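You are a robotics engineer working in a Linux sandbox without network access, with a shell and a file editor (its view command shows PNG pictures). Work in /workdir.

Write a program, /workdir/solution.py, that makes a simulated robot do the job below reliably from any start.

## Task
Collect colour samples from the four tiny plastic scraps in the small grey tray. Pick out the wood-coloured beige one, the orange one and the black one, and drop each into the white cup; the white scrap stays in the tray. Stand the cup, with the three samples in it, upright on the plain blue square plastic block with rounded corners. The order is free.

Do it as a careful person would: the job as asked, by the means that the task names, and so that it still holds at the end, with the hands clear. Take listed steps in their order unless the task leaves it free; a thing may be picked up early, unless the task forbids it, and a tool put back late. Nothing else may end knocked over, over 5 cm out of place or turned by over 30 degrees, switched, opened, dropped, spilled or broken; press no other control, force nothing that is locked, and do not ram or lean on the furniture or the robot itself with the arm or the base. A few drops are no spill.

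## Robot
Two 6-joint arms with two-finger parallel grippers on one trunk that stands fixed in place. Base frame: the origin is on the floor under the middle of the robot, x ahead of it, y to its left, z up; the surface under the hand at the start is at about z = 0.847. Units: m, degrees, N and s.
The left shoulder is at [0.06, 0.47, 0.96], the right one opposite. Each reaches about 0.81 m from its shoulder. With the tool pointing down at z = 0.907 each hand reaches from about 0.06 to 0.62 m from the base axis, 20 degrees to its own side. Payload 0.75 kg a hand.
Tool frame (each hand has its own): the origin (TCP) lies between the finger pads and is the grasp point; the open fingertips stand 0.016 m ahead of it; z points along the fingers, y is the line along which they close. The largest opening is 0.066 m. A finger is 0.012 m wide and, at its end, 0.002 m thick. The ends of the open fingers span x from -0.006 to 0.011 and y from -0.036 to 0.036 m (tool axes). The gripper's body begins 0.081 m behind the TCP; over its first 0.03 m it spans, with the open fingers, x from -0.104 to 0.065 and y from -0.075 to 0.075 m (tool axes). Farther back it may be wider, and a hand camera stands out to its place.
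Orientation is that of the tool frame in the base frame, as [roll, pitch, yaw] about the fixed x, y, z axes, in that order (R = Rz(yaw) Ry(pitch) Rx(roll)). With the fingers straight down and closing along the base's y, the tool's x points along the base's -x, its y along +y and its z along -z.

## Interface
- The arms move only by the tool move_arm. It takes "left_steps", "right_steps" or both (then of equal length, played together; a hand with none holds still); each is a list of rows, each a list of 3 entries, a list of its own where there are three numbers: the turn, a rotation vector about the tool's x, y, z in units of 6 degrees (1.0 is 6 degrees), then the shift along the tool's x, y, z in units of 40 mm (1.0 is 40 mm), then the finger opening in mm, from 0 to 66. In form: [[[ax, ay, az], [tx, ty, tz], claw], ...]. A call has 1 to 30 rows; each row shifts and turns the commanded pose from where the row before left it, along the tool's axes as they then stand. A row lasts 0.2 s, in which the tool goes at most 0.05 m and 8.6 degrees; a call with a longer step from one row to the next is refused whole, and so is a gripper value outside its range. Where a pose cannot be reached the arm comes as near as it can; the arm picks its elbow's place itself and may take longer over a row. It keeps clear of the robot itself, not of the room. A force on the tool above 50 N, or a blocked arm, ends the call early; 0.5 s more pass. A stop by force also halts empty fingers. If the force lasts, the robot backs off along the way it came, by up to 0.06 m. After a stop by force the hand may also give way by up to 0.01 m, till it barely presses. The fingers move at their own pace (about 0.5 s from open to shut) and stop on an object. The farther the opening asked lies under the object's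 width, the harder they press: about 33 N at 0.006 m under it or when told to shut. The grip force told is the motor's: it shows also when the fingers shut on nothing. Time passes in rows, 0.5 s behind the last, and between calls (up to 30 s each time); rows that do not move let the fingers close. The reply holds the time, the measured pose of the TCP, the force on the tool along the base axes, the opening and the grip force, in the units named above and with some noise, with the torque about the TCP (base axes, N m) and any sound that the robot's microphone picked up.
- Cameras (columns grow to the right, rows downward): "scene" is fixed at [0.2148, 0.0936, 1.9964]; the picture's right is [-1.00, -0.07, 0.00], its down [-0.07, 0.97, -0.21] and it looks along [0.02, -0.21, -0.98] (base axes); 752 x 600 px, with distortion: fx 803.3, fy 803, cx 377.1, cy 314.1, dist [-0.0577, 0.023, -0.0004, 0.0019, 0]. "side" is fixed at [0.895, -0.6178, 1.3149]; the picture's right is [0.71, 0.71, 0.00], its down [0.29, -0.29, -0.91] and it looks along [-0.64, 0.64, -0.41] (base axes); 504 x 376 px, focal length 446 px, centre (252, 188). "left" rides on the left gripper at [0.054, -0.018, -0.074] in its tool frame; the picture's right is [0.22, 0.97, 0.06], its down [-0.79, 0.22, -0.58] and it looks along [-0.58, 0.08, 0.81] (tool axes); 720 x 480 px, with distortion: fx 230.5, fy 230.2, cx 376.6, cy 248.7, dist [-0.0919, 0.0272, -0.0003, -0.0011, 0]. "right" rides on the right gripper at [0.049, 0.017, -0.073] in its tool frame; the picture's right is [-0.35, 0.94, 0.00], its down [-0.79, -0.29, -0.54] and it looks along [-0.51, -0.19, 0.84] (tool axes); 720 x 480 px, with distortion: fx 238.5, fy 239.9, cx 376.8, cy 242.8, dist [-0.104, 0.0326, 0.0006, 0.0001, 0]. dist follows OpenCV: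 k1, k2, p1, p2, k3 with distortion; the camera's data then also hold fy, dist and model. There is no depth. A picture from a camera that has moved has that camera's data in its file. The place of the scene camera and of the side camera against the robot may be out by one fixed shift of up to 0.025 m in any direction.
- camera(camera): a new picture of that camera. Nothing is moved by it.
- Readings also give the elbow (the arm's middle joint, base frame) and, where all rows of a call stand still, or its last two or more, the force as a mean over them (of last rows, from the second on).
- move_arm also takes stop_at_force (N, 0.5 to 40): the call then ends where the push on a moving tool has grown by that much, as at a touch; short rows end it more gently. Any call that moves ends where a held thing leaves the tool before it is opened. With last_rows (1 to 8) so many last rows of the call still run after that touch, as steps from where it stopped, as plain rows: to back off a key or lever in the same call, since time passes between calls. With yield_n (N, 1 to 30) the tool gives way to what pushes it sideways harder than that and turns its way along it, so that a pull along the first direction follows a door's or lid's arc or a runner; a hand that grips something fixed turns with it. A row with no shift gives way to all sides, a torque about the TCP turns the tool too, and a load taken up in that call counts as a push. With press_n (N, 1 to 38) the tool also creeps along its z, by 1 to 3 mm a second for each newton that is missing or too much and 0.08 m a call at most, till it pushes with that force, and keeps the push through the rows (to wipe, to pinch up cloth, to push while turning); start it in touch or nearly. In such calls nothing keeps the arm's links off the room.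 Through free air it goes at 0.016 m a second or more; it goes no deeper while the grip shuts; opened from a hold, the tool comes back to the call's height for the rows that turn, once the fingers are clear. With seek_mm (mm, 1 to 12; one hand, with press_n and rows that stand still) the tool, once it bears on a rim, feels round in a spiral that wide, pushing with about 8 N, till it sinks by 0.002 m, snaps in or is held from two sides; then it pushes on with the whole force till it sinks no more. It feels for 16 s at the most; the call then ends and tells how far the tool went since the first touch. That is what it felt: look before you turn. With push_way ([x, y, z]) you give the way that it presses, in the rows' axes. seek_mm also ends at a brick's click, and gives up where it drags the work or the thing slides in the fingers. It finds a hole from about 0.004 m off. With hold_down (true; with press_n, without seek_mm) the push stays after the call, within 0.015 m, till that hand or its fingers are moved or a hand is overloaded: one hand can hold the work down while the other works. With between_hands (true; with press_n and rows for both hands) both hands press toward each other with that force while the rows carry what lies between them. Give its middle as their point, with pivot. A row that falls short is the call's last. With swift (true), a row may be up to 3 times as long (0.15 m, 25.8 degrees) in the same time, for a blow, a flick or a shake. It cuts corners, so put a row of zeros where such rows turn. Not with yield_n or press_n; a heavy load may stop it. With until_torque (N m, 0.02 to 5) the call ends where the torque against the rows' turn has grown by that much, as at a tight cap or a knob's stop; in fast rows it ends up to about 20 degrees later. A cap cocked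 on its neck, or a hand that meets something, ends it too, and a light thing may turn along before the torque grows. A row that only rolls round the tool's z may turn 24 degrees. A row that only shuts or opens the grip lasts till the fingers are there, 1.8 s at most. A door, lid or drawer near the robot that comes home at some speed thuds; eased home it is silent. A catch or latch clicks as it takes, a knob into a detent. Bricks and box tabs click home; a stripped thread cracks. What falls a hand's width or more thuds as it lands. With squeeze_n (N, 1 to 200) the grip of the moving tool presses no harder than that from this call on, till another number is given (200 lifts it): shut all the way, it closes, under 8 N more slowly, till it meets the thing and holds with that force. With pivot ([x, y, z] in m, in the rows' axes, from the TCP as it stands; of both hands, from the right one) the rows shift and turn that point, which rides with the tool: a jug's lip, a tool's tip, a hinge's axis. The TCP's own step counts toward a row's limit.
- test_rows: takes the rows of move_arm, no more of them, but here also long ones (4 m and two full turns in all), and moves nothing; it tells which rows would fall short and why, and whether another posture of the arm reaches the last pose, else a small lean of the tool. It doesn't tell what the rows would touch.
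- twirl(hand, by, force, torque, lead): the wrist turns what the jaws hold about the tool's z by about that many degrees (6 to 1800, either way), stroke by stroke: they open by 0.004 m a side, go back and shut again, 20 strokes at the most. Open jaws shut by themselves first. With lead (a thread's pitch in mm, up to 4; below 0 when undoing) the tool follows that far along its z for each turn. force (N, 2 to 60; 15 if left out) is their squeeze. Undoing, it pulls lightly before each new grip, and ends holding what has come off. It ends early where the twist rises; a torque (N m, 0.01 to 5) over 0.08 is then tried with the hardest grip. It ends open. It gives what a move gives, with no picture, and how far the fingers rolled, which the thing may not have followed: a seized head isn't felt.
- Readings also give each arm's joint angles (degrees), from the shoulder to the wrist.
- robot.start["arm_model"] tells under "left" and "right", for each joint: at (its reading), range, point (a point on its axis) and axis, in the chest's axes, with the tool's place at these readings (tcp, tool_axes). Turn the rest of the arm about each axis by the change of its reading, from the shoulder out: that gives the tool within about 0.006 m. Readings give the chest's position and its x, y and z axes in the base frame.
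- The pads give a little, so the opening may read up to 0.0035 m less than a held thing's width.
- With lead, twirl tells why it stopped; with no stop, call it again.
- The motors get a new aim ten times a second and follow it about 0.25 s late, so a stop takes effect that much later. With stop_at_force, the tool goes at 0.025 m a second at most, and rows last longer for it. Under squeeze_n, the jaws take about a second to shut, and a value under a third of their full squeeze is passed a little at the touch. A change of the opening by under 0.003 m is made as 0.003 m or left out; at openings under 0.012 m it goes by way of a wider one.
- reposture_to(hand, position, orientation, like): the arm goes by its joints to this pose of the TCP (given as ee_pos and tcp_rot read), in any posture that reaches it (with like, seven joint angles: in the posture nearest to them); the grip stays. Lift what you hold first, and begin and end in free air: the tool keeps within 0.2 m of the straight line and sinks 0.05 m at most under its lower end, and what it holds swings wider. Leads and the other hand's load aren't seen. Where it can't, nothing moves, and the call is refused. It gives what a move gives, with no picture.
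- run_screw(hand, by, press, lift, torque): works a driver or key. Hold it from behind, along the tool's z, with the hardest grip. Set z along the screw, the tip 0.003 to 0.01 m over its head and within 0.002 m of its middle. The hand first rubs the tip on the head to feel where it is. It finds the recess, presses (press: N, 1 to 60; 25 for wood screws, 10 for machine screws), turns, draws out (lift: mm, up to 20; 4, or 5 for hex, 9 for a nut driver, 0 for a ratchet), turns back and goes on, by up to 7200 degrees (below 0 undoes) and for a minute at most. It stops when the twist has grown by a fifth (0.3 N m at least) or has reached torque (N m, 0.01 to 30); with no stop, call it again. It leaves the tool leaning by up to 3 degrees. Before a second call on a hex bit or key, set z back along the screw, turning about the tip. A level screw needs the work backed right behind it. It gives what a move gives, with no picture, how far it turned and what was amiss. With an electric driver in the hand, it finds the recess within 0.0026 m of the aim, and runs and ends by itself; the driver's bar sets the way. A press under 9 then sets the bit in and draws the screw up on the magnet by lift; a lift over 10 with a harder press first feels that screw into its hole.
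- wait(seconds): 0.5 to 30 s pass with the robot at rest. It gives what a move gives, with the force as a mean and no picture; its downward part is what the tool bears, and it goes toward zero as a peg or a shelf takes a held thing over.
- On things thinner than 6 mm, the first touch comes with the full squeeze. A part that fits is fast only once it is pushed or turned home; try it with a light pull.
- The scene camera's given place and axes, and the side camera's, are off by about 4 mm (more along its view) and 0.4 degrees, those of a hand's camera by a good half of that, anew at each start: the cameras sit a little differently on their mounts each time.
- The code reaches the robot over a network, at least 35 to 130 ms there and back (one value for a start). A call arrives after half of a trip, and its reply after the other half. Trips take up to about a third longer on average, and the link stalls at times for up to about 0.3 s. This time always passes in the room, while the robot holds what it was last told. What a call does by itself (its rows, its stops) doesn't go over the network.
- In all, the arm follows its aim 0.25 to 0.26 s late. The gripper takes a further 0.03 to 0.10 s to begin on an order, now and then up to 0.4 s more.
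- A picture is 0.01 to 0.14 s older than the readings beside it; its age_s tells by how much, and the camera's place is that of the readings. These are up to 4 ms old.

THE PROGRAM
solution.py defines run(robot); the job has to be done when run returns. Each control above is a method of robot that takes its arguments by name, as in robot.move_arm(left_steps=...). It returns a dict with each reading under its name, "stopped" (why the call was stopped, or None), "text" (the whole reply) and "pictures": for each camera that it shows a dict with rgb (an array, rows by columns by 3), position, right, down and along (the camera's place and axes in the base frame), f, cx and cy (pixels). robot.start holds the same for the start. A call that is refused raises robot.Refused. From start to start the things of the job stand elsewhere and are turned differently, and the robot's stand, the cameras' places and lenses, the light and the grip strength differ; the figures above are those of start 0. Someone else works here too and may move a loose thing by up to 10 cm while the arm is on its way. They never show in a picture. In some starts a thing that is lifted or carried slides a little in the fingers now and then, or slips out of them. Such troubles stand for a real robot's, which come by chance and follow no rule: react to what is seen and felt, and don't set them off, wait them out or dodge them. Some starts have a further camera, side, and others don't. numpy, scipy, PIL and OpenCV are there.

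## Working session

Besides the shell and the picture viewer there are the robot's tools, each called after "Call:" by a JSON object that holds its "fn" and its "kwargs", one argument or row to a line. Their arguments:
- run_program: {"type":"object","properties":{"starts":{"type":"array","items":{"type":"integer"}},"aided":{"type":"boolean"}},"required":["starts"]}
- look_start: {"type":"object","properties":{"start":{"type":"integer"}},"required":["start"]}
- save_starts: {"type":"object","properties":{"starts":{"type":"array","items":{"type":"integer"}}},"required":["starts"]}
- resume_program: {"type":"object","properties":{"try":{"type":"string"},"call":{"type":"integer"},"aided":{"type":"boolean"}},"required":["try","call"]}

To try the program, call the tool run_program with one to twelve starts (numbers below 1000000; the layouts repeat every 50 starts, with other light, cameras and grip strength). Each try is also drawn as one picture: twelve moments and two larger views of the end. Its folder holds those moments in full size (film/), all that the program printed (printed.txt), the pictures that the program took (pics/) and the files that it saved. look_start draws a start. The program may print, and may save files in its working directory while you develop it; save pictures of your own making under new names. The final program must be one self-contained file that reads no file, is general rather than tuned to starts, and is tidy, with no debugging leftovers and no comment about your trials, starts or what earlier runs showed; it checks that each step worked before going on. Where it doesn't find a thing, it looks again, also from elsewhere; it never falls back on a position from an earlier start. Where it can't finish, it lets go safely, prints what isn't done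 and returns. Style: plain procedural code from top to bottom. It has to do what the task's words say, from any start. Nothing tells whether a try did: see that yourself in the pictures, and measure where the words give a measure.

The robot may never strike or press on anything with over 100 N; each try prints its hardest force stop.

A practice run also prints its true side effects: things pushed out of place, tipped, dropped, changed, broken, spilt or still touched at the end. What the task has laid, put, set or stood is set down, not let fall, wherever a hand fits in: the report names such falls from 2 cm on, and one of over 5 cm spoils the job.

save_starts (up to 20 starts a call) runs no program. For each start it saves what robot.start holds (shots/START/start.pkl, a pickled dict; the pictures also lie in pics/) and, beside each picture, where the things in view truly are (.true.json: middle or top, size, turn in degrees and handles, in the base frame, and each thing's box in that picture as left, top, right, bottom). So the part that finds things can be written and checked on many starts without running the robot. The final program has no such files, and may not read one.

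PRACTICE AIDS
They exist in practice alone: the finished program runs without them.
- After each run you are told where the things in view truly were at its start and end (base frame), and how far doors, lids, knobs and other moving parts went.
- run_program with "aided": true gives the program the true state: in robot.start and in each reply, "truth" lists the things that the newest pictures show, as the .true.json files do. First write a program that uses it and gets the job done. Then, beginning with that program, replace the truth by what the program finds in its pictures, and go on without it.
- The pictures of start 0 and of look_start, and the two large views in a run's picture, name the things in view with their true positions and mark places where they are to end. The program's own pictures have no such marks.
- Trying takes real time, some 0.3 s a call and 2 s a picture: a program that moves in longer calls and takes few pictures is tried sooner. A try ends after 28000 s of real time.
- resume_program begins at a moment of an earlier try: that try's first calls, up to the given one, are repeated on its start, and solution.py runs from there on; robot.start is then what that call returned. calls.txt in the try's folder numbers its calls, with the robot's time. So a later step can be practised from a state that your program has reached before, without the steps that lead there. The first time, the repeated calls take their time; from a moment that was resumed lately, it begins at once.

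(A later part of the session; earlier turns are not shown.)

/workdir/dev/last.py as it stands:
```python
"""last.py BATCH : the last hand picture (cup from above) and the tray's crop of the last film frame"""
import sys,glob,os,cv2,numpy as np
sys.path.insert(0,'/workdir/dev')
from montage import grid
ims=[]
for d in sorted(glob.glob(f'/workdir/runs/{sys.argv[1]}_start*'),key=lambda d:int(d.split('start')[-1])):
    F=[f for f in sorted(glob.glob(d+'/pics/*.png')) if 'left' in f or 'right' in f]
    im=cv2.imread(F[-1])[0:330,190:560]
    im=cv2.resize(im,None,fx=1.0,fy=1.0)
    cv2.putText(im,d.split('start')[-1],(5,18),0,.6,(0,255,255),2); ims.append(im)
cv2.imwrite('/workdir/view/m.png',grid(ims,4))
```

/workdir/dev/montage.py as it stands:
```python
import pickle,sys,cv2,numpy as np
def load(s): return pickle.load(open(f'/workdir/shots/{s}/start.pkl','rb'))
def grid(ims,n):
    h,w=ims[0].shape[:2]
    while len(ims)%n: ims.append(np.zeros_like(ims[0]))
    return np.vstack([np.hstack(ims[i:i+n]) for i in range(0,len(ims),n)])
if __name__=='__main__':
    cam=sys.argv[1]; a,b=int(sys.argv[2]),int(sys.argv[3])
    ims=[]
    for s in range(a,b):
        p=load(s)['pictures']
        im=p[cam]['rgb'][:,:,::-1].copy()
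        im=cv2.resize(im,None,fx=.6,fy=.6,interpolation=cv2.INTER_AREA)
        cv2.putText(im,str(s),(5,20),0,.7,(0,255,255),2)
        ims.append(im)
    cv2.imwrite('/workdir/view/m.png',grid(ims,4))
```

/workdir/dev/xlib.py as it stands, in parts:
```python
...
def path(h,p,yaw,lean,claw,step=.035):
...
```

View /workdir/view/m.png

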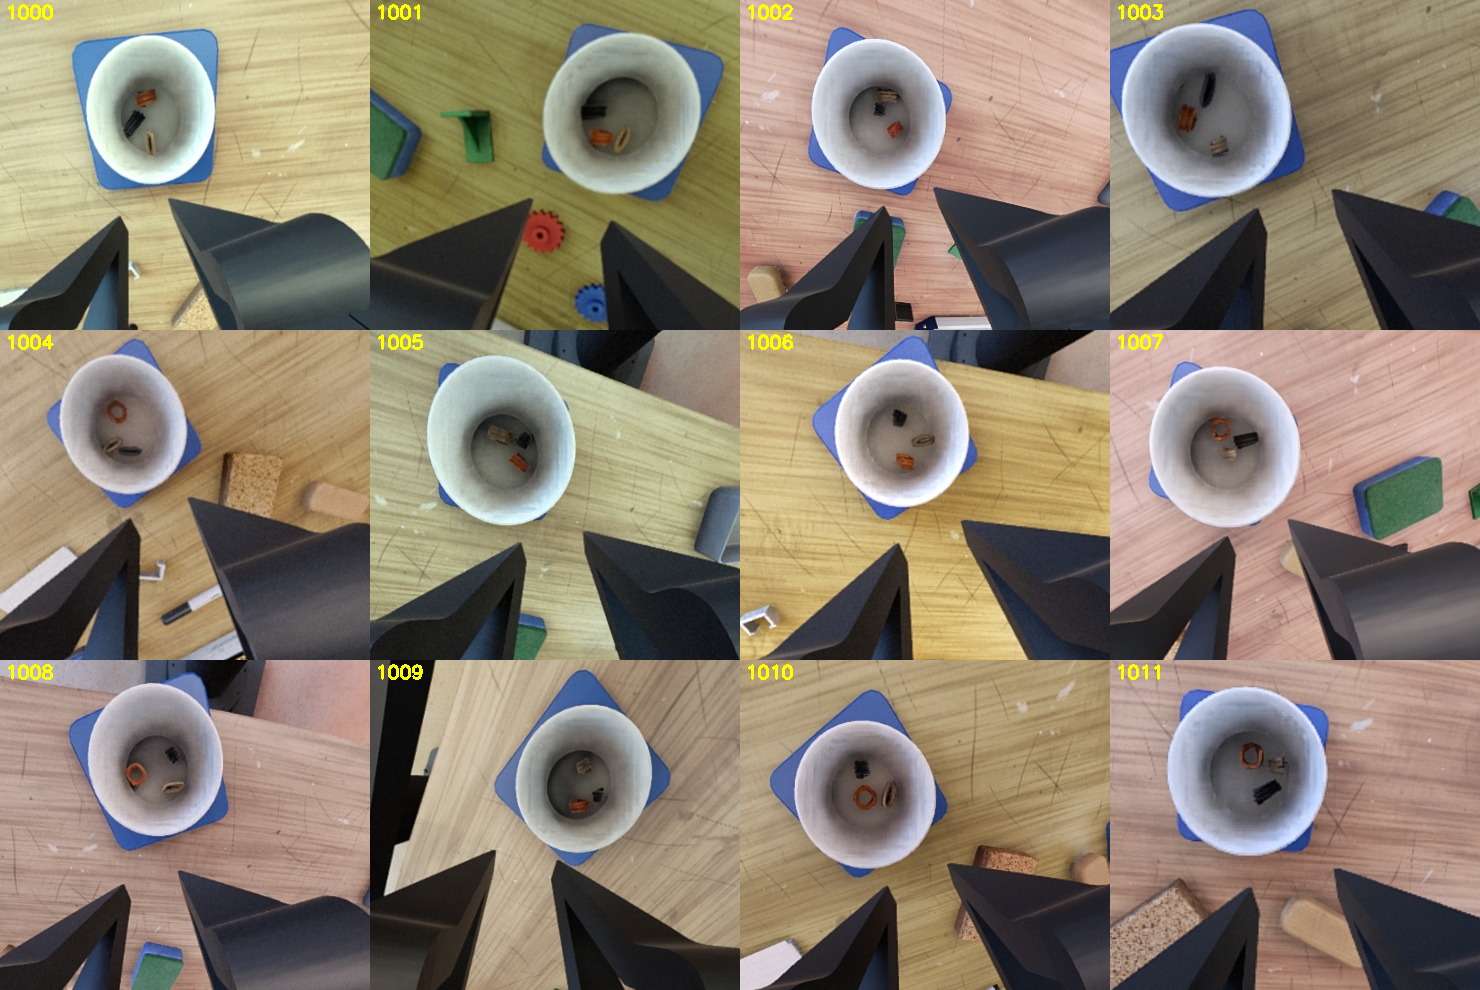

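Call:
{"fn": "run_program", "kwargs": {
  "starts": [1012,1013,1014,1015,1016,1017,1018,1019,1020,1021,1022,1023]
}}

```text
start 1012: the program ran to its end; ended at 190 s after 120 calls; force stops 0; side effects: none; picture: runs/044_start1012/film.png
truly, at the start (base frame, m): purge scrap middle [0.36, 0.085, 0.865], turned 177.0 degrees; desiccant cup middle [0.412, -0.251, 0.894], turned 38.0 degrees; purge scrap middle [0.391, 0.03, 0.865], turned 47.0 degrees; purge scrap middle [0.36, 0.033, 0.865], turned 106.0 degrees; weighing riser top [0.304, -0.45, 0.884], turned 144.0 degrees; weighing riser middle [0.304, -0.45, 0.87], turned 148.0 degrees; nail brush middle [0.537, -0.274, 0.872], turned -105.0 degrees; sponge middle [0.541, -0.143, 0.871]; purge scrap middle [0.372, -0.016, 0.865], turned -104.0 degrees; printed clip middle [0.504, -0.555, 0.863], turned 47.0 degrees; sanding block middle [0.626, -0.448, 0.87], turned 24.0 degrees; filament spool middle [0.585, 0.78, 0.998], turned 3.0 degrees; scrap tray middle [0.374, 0.031, 0.877], turned -104.0 degrees
truly, at the end (base frame, m): purge scrap middle [0.289, -0.439, 0.895], turned 91.0 degrees; desiccant cup middle [0.303, -0.452, 0.924], turned 6.0 degrees; purge scrap middle [0.319, -0.465, 0.896], turned -106.0 degrees; purge scrap middle [0.285, -0.458, 0.895], turned -70.0 degrees; weighing riser top [0.304, -0.45, 0.884], turned 144.0 degrees; weighing riser middle [0.304, -0.45, 0.87], turned 148.0 degrees; scrap tray middle [0.375, 0.039, 0.877], turned -106.0 degrees; purge scrap middle [0.371, -0.01, 0.865], turned -106.0 degrees
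truly, parts that move: printer nine screen turns from -12 (shut) to 25 (open) degrees: -0 at the start, -0 to -0 on the way, -0 at the end
Done.

start 1013: the program ran to its end; ended at 182 s after 117 calls; force stops 0; side effects: none; picture: runs/044_start1013/film.png
truly, at the start (base frame, m): purge scrap middle [0.504, 0.227, 0.869], turned -49.0 degrees; desiccant cup middle [0.538, 0.004, 0.894], turned 8.0 degrees; purge scrap middle [0.518, 0.154, 0.869], turned -117.0 degrees; purge scrap middle [0.53, 0.193, 0.869], turned -123.0 degrees; weighing riser top [0.452, -0.103, 0.888], turned 77.0 degrees; weighing riser middle [0.452, -0.103, 0.874], turned 81.0 degrees; scrap tray middle [0.539, 0.181, 0.881], turned -85.0 degrees; purge scrap middle [0.553, 0.139, 0.869], turned -85.0 degrees; sponge middle [0.62, -0.042, 0.875]; printed gear middle [0.663, 0.134, 0.867], turned -116.0 degrees
truly, at the end (base frame, m): purge scrap middle [0.467, -0.104, 0.897], turned -135.0 degrees; desiccant cup middle [0.451, -0.104, 0.923], turned 12.0 degrees; purge scrap middle [0.454, -0.114, 0.899], turned -53.0 degrees; purge scrap middle [0.458, -0.089, 0.899], turned 112.0 degrees; weighing riser top [0.452, -0.103, 0.888], turned 77.0 degrees; weighing riser middle [0.452, -0.103, 0.874], turned 81.0 degrees
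truly, parts that move: printer nine screen turns from -12 (shut) to 25 (open) degrees: -0 at the start, -0 to -0 on the way, -0 at the end; printer nine bed slides from -220 (shut) to 24 (open) mm: -120 at the start, -120 to -120 on the way, -120 at the end
Done.

start 1014: the program ran to its end; ended at 168 s after 117 calls; force stops 0; side effects: none; picture: runs/044_start1014/film.png
truly, at the start (base frame, m): purge scrap middle [0.449, 0.15, 0.864], turned -8.0 degrees; desiccant cup middle [0.402, -0.049, 0.893], turned -94.0 degrees; purge scrap middle [0.4, 0.161, 0.864], turned 141.0 degrees; purge scrap middle [0.409, 0.122, 0.864], turned -146.0 degrees; weighing riser top [0.307, -0.259, 0.882], turned 166.0 degrees; scrap tray middle [0.419, 0.114, 0.875], turned -101.0 degrees; weighing riser middle [0.307, -0.259, 0.868], turned 170.0 degrees; purge scrap middle [0.42, 0.069, 0.864], turned -101.0 degrees; nail brush middle [0.568, -0.106, 0.872], turned -83.0 degrees; printed bracket middle [0.607, 0.135, 0.873], turned -5.0 degrees; sponge middle [0.6, 0.016, 0.871]
truly, at the end (base frame, m): purge scrap middle [0.291, -0.27, 0.894], turned -158.0 degrees; desiccant cup middle [0.307, -0.261, 0.921], turned -109.0 degrees; purge scrap middle [0.308, -0.257, 0.894], turned -134.0 degrees; purge scrap middle [0.301, -0.243, 0.894], turned -148.0 degrees; weighing riser top [0.307, -0.259, 0.882], turned 166.0 degrees; weighing riser middle [0.307, -0.259, 0.868], turned 170.0 degrees; scrap tray middle [0.423, 0.116, 0.875], turned -101.0 degrees; purge scrap middle [0.423, 0.068, 0.864], turned -101.0 degrees
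Done.

start 1015: the program ran to its end; ended at 166 s after 116 calls; force stops 0; side effects: none; picture: runs/044_start1015/film.png
truly, at the start (base frame, m): purge scrap middle [0.364, 0.218, 0.859], turned -118.0 degrees; desiccant cup middle [0.346, -0.137, 0.885], turned 3.0 degrees; purge scrap middle [0.37, 0.179, 0.859], turned -36.0 degrees; purge scrap middle [0.347, 0.152, 0.859], turned 102.0 degrees; weighing riser top [0.347, -0.277, 0.877], turned -95.0 degrees; scrap tray middle [0.355, 0.159, 0.871], turned -103.0 degrees; purge scrap middle [0.355, 0.111, 0.859], turned -103.0 degrees; weighing riser middle [0.347, -0.277, 0.863], turned -91.0 degrees; printed gear middle [0.578, 0.167, 0.856], turned -32.0 degrees; sponge middle [0.588, -0.122, 0.865]; printed gear middle [0.614, 0.239, 0.856], turned -112.0 degrees; printed bracket middle [0.62, 0.032, 0.867], turned 6.0 degrees
truly, at the end (base frame, m): purge scrap middle [0.364, -0.273, 0.889], turned -6.0 degrees; desiccant cup middle [0.347, -0.278, 0.915], turned -9.0 degrees; purge scrap middle [0.361, -0.289, 0.889], turned -114.0 degrees; purge scrap middle [0.336, -0.265, 0.889], turned 5.0 degrees; weighing riser top [0.347, -0.277, 0.877], turned -95.0 degrees; weighing riser middle [0.347, -0.277, 0.863], turned -91.0 degrees; scrap tray middle [0.353, 0.161, 0.871], turned -102.0 degrees; purge scrap middle [0.354, 0.113, 0.859], turned -102.0 degrees
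Done.

start 1016: the program ran to its end; ended at 174 s after 120 calls; force stops 0; side effects: none; picture: runs/044_start1016/film.png
truly, at the start (base frame, m): purge scrap middle [0.366, 0.143, 0.852], turned 155.0 degrees; desiccant cup middle [0.465, -0.005, 0.883], turned -34.0 degrees; purge scrap middle [0.398, 0.199, 0.852], turned 162.0 degrees; purge scrap middle [0.387, 0.174, 0.852], turned 71.0 degrees; weighing riser top [0.476, -0.341, 0.873], turned 2.0 degrees; scrap tray middle [0.39, 0.153, 0.866], turned -95.0 degrees; purge scrap middle [0.395, 0.11, 0.852], turned -95.0 degrees; sponge middle [0.551, 0.12, 0.859]; printed bracket middle [0.542, 0.249, 0.862], turned 19.0 degrees; nail brush middle [0.591, -0.059, 0.86], turned -136.0 degrees; weighing riser middle [0.476, -0.341, 0.858], turned 6.0 degrees; printed clip middle [0.594, -0.257, 0.85], turned -127.0 degrees; printed gear middle [0.558, 0.323, 0.851], turned -59.0 degrees
truly, at the end (base frame, m): purge scrap middle [0.489, -0.327, 0.885], turned -28.0 degrees; desiccant cup middle [0.477, -0.341, 0.914], turned -58.0 degrees; purge scrap middle [0.497, -0.345, 0.885], turned 0.0 degrees; purge scrap middle [0.478, -0.337, 0.883], turned -94.0 degrees; weighing riser top [0.476, -0.341, 0.873], turned 2.0 degrees; scrap tray middle [0.39, 0.153, 0.866], turned -95.0 degrees; purge scrap middle [0.395, 0.11, 0.852], turned -95.0 degrees
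truly, parts that move: dryer start key slides from 0 (shut) to 2 (open) mm: -0 at the start, -0 to -0 on the way, -0 at the end; dryer heat dial turns from -50 (shut) to 50 (open) degrees: -50 at the start, -50 to -50 on the way, -50 at the end
Done.

start 1017: the program ran to its end; ended at 163 s after 110 calls; force stops 0; side effects: none; picture: runs/044_start1017/film.png
truly, at the start (base frame, m): purge scrap middle [0.405, 0.119, 0.862], turned 58.0 degrees; desiccant cup middle [0.475, -0.036, 0.89], turned -90.0 degrees; purge scrap middle [0.349, 0.121, 0.862], turned -5.0 degrees; purge scrap middle [0.367, 0.185, 0.862], turned -154.0 degrees; weighing riser top [0.294, -0.269, 0.88], turned 53.0 degrees; scrap tray middle [0.379, 0.126, 0.874], turned -95.0 degrees; purge scrap middle [0.385, 0.082, 0.862], turned -95.0 degrees; weighing riser middle [0.294, -0.269, 0.866], turned 57.0 degrees; printed bracket middle [0.522, 0.133, 0.873], turned -8.0 degrees; printed gear middle [0.531, 0.198, 0.86], turned -20.0 degrees; sponge middle [0.569, -0.09, 0.869]; sanding block middle [0.548, -0.31, 0.867], turned -70.0 degrees; printed gear middle [0.586, 0.301, 0.86], turned -133.0 degrees
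truly, at the end (base frame, m): purge scrap middle [0.312, -0.273, 0.89], turned 27.0 degrees; desiccant cup middle [0.294, -0.268, 0.918], turned -91.0 degrees; purge scrap middle [0.282, -0.277, 0.89], turned 158.0 degrees; weighing riser top [0.294, -0.269, 0.88], turned 53.0 degrees; weighing riser middle [0.294, -0.269, 0.866], turned 57.0 degrees; scrap tray middle [0.379, 0.127, 0.874], turned -95.0 degrees; purge scrap middle [0.385, 0.082, 0.862], turned -95.0 degrees
Done.

start 1018: the program ran to its end; ended at 170 s after 140 calls; force stops 0; side effects: none; picture: runs/044_start1018/film.png
truly, at the start (base frame, m): purge scrap middle [0.365, -0.018, 0.86], turned -162.0 degrees; desiccant cup middle [0.421, -0.266, 0.886], turned -37.0 degrees; purge scrap middle [0.361, 0.05, 0.86], turned -149.0 degrees; purge scrap middle [0.393, -0.016, 0.86], turned -57.0 degrees; weighing riser top [0.291, -0.476, 0.88], turned -162.0 degrees; weighing riser middle [0.291, -0.476, 0.865], turned -158.0 degrees; printed clip middle [0.497, -0.52, 0.858], turned 69.0 degrees; sanding block middle [0.607, -0.444, 0.865], turned -22.0 degrees; filament spool middle [0.531, 0.777, 0.993], turned -38.0 degrees; job card middle [0.532, -0.688, 0.86], turned -88.0 degrees; pad of job cards middle [0.535, -0.685, 0.855], turned -90.0 degrees; rubber stamp middle [0.643, -0.661, 0.889], turned -117.0 degrees; printed gear middle [0.599, 0.201, 0.858], turned -53.0 degrees; nail brush middle [0.618, -0.23, 0.867], turned -157.0 degrees; marker pen middle [0.708, -0.517, 0.859], turned -83.0 degrees; dryer heat dial middle [0.765, -0.458, 0.912], turned to -50.0 degrees (shut -50.0, open 50.0)
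truly, at the end (base frame, m): purge scrap middle [0.296, -0.462, 0.89], turned 113.0 degrees; desiccant cup middle [0.292, -0.476, 0.917], turned -64.0 degrees; purge scrap middle [0.3, -0.491, 0.892], turned 130.0 degrees; purge scrap middle [0.279, -0.481, 0.892], turned 144.0 degrees; weighing riser top [0.291, -0.476, 0.88], turned -162.0 degrees; weighing riser middle [0.291, -0.476, 0.865], turned -158.0 degrees; purge scrap middle [0.38, -0.052, 0.86], turned -104.0 degrees; scrap tray middle [0.382, -0.002, 0.873], turned -103.0 degrees
truly, parts that move: dryer heat dial turns from -50 (shut) to 50 (open) degrees: -50 at the start, -50 to -50 on the way, -50 at the end
Done.

start 1019: the program ran to its end; ended at 152 s after 119 calls; force stops 0; side effects: none; picture: runs/044_start1019/film.png
truly, at the start (base frame, m): purge scrap middle [0.368, -0.253, 0.856], turned -172.0 degrees; desiccant cup middle [0.29, -0.056, 0.885], turned -168.0 degrees; purge scrap middle [0.377, -0.2, 0.856], turned -36.0 degrees; purge scrap middle [0.395, -0.25, 0.856], turned -94.0 degrees; weighing riser top [0.369, 0.08, 0.878], turned 106.0 degrees; scrap tray middle [0.366, -0.227, 0.87], turned 110.0 degrees; purge scrap middle [0.342, -0.189, 0.856], turned 110.0 degrees; nail brush middle [0.584, -0.18, 0.863], turned -130.0 degrees; sanding block middle [0.581, -0.315, 0.861], turned -11.0 degrees; weighing riser middle [0.369, 0.08, 0.862], turned 110.0 degrees; printed gear middle [0.502, 0.221, 0.854], turned -109.0 degrees; filament spool middle [0.428, 0.859, 0.989], turned -31.0 degrees
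truly, at the end (base frame, m): purge scrap middle [0.373, 0.061, 0.889], turned -167.0 degrees; desiccant cup middle [0.37, 0.08, 0.917], turned -149.0 degrees; purge scrap middle [0.353, 0.081, 0.889], turned 93.0 degrees; purge scrap middle [0.368, 0.074, 0.888], turned -16.0 degrees; weighing riser top [0.369, 0.08, 0.878], turned 106.0 degrees; purge scrap middle [0.342, -0.189, 0.856], turned 110.0 degrees; scrap tray middle [0.366, -0.227, 0.87], turned 110.0 degrees; weighing riser middle [0.369, 0.08, 0.862], turned 110.0 degrees
Done.

start 1020: the program ran to its end; ended at 187 s after 123 calls; force stops 0; side effects: none; picture: runs/044_start1020/film.png
truly, at the start (base frame, m): purge scrap middle [0.415, 0.152, 0.866], turned 7.0 degrees; desiccant cup middle [0.478, -0.109, 0.893], turned 3.0 degrees; purge scrap middle [0.38, 0.192, 0.866], turned -153.0 degrees; purge scrap middle [0.38, 0.123, 0.866], turned -88.0 degrees; weighing riser top [0.363, -0.178, 0.888], turned 72.0 degrees; weighing riser middle [0.363, -0.178, 0.873], turned 76.0 degrees; scrap tray middle [0.391, 0.15, 0.878], turned -74.0 degrees; purge scrap middle [0.413, 0.11, 0.866], turned -74.0 degrees; printed gear middle [0.543, 0.236, 0.865], turned -47.0 degrees; printed bracket middle [0.579, 0.109, 0.877], turned -64.0 degrees
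truly, at the end (base frame, m): purge scrap middle [0.367, -0.187, 0.9], turned -162.0 degrees; desiccant cup middle [0.365, -0.177, 0.925], turned -1.0 degrees; purge scrap middle [0.372, -0.16, 0.898], turned -137.0 degrees; purge scrap middle [0.381, -0.174, 0.898], turned 95.0 degrees; weighing riser top [0.363, -0.178, 0.888], turned 72.0 degrees; weighing riser middle [0.363, -0.178, 0.873], turned 76.0 degrees; scrap tray middle [0.391, 0.15, 0.878], turned -74.0 degrees; purge scrap middle [0.413, 0.11, 0.866], turned -74.0 degrees
Done.

start 1021: the program ran to its end; ended at 153 s after 118 calls; force stops 0; side effects: none; picture: runs/044_start1021/film.png
truly, at the start (base frame, m): purge scrap middle [0.445, 0.162, 0.854], turned 46.0 degrees; desiccant cup middle [0.461, -0.023, 0.881], turned -75.0 degrees; purge scrap middle [0.421, 0.197, 0.854], turned 20.0 degrees; purge scrap middle [0.401, 0.118, 0.854], turned 36.0 degrees; weighing riser top [0.285, -0.176, 0.876], turned -36.0 degrees; weighing riser middle [0.285, -0.176, 0.86], turned -32.0 degrees; scrap tray middle [0.426, 0.152, 0.868], turned -85.0 degrees; purge scrap middle [0.44, 0.105, 0.854], turned -85.0 degrees; sponge middle [0.543, -0.13, 0.86]; printed gear middle [0.524, 0.184, 0.852], turned -142.0 degrees; printed bracket middle [0.578, -0.006, 0.863], turned -11.0 degrees; printed gear middle [0.583, 0.112, 0.852], turned -24.0 degrees; sanding block middle [0.528, -0.36, 0.859], turned -26.0 degrees
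truly, at the end (base frame, m): purge scrap middle [0.274, -0.173, 0.886], turned 89.0 degrees; desiccant cup middle [0.285, -0.175, 0.914], turned -71.0 degrees; purge scrap middle [0.28, -0.158, 0.886], turned -94.0 degrees; purge scrap middle [0.279, -0.188, 0.887], turned 48.0 degrees; weighing riser top [0.285, -0.176, 0.876], turned -36.0 degrees; weighing riser middle [0.285, -0.176, 0.86], turned -32.0 degrees; scrap tray middle [0.425, 0.157, 0.868], turned -85.0 degrees; purge scrap middle [0.439, 0.109, 0.854], turned -85.0 degrees
truly, parts that move: printer nine bed slides from -220 (shut) to 24 (open) mm: -120 at the start, -120 to -120 on the way, -120 at the end
Done.

start 1022: the program ran to its end; ended at 165 s after 117 calls; force stops 0; side effects: none; picture: runs/044_start1022/film.png
truly, at the start (base frame, m): purge scrap middle [0.373, 0.066, 0.862], turned 51.0 degrees; desiccant cup middle [0.324, -0.221, 0.887], turned 2.0 degrees; purge scrap middle [0.353, -0.004, 0.862], turned -175.0 degrees; purge scrap middle [0.337, 0.056, 0.862], turned -151.0 degrees; weighing riser top [0.416, -0.388, 0.882], turned -153.0 degrees; weighing riser middle [0.416, -0.388, 0.867], turned -149.0 degrees; filament spool middle [0.512, 0.8, 0.994], turned -35.0 degrees; purge scrap middle [0.395, -0.017, 0.862], turned -77.0 degrees; sanding block middle [0.58, -0.4, 0.866], turned -12.0 degrees; printed gear middle [0.517, 0.191, 0.859], turned -83.0 degrees; scrap tray middle [0.376, 0.025, 0.874], turned -77.0 degrees; sponge middle [0.591, -0.098, 0.868]; printed clip middle [0.574, -0.493, 0.859], turned 135.0 degrees; nail brush middle [0.664, -0.294, 0.868], turned -115.0 degrees; printed bracket middle [0.55, 0.018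, 0.87], turned 8.0 degrees
truly, at the end (base frame, m): purge scrap middle [0.401, -0.391, 0.894], turned 98.0 degrees; desiccant cup middle [0.417, -0.389, 0.918], turned -31.0 degrees; purge scrap middle [0.417, -0.392, 0.894], turned -101.0 degrees; purge scrap middle [0.417, -0.374, 0.894], turned 177.0 degrees; weighing riser top [0.416, -0.388, 0.882], turned -153.0 degrees; scrap tray middle [0.375, 0.026, 0.874], turned -78.0 degrees; purge scrap middle [0.394, -0.016, 0.862], turned -78.0 degrees; weighing riser middle [0.416, -0.388, 0.867], turned -149.0 degrees
Done.

start 1023: the program ran to its end; ended at 165 s after 118 calls; force stops 0; side effects: none; picture: runs/044_start1023/film.png
truly, at the start (base frame, m): purge scrap middle [0.497, 0.254, 0.856], turned -20.0 degrees; desiccant cup middle [0.541, 0.028, 0.884], turned -111.0 degrees; purge scrap middle [0.468, 0.232, 0.856], turned 43.0 degrees; purge scrap middle [0.466, 0.271, 0.856], turned 45.0 degrees; weighing riser top [0.402, -0.105, 0.877], turned -29.0 degrees; weighing riser middle [0.402, -0.105, 0.861], turned -25.0 degrees; scrap tray middle [0.479, 0.247, 0.87], turned -93.0 degrees; purge scrap middle [0.487, 0.2, 0.856], turned -93.0 degrees; printed gear middle [0.642, 0.295, 0.854], turned -128.0 degrees; sponge middle [0.645, 0.051, 0.862]
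truly, at the end (base frame, m): purge scrap middle [0.409, -0.083, 0.888], turned 165.0 degrees; desiccant cup middle [0.404, -0.104, 0.916], turned -120.0 degrees; purge scrap middle [0.398, -0.108, 0.887], turned 154.0 degrees; purge scrap middle [0.419, -0.101, 0.888], turned 93.0 degrees; weighing riser top [0.402, -0.105, 0.877], turned -29.0 degrees; weighing riser middle [0.402, -0.105, 0.861], turned -25.0 degrees
truly, parts that move: printer nine screen turns from -12 (shut) to 25 (open) degrees: -0 at the start, -0 to -0 on the way, -0 at the end
Done.
```

```bash
cd /workdir && python3 dev/last.py 044 && cat runs/044_*/printed.txt | sort | uniq -c
cat > dev/ends.py <<'EOF'
"""ends.py BATCH... : the last film frame of each run"""
import sys,glob,cv2
sys.path.insert(0,'/workdir/dev')
from montage import grid
ims=[]
for b in sys.argv[1:]:
  for d in sorted(glob.glob(f'/workdir/runs/{b}_start*'),key=lambda d:int(d.split('start')[-1])):
    im=cv2.imread(sorted(glob.glob(d+'/film/*.png'))[-1])
    im=cv2.resize(im,None,fx=440/im.shape[1],fy=440/im.shape[1],interpolation=cv2.INTER_AREA)
    cv2.putText(im,d.split('start')[-1],(5,18),0,.6,(0,255,255),2); ims.append(im)
cv2.imwrite('/workdir/view/e.png',grid(ims,4))
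EOF
python3 dev/ends.py 044
```

```text
     12 Done.
```

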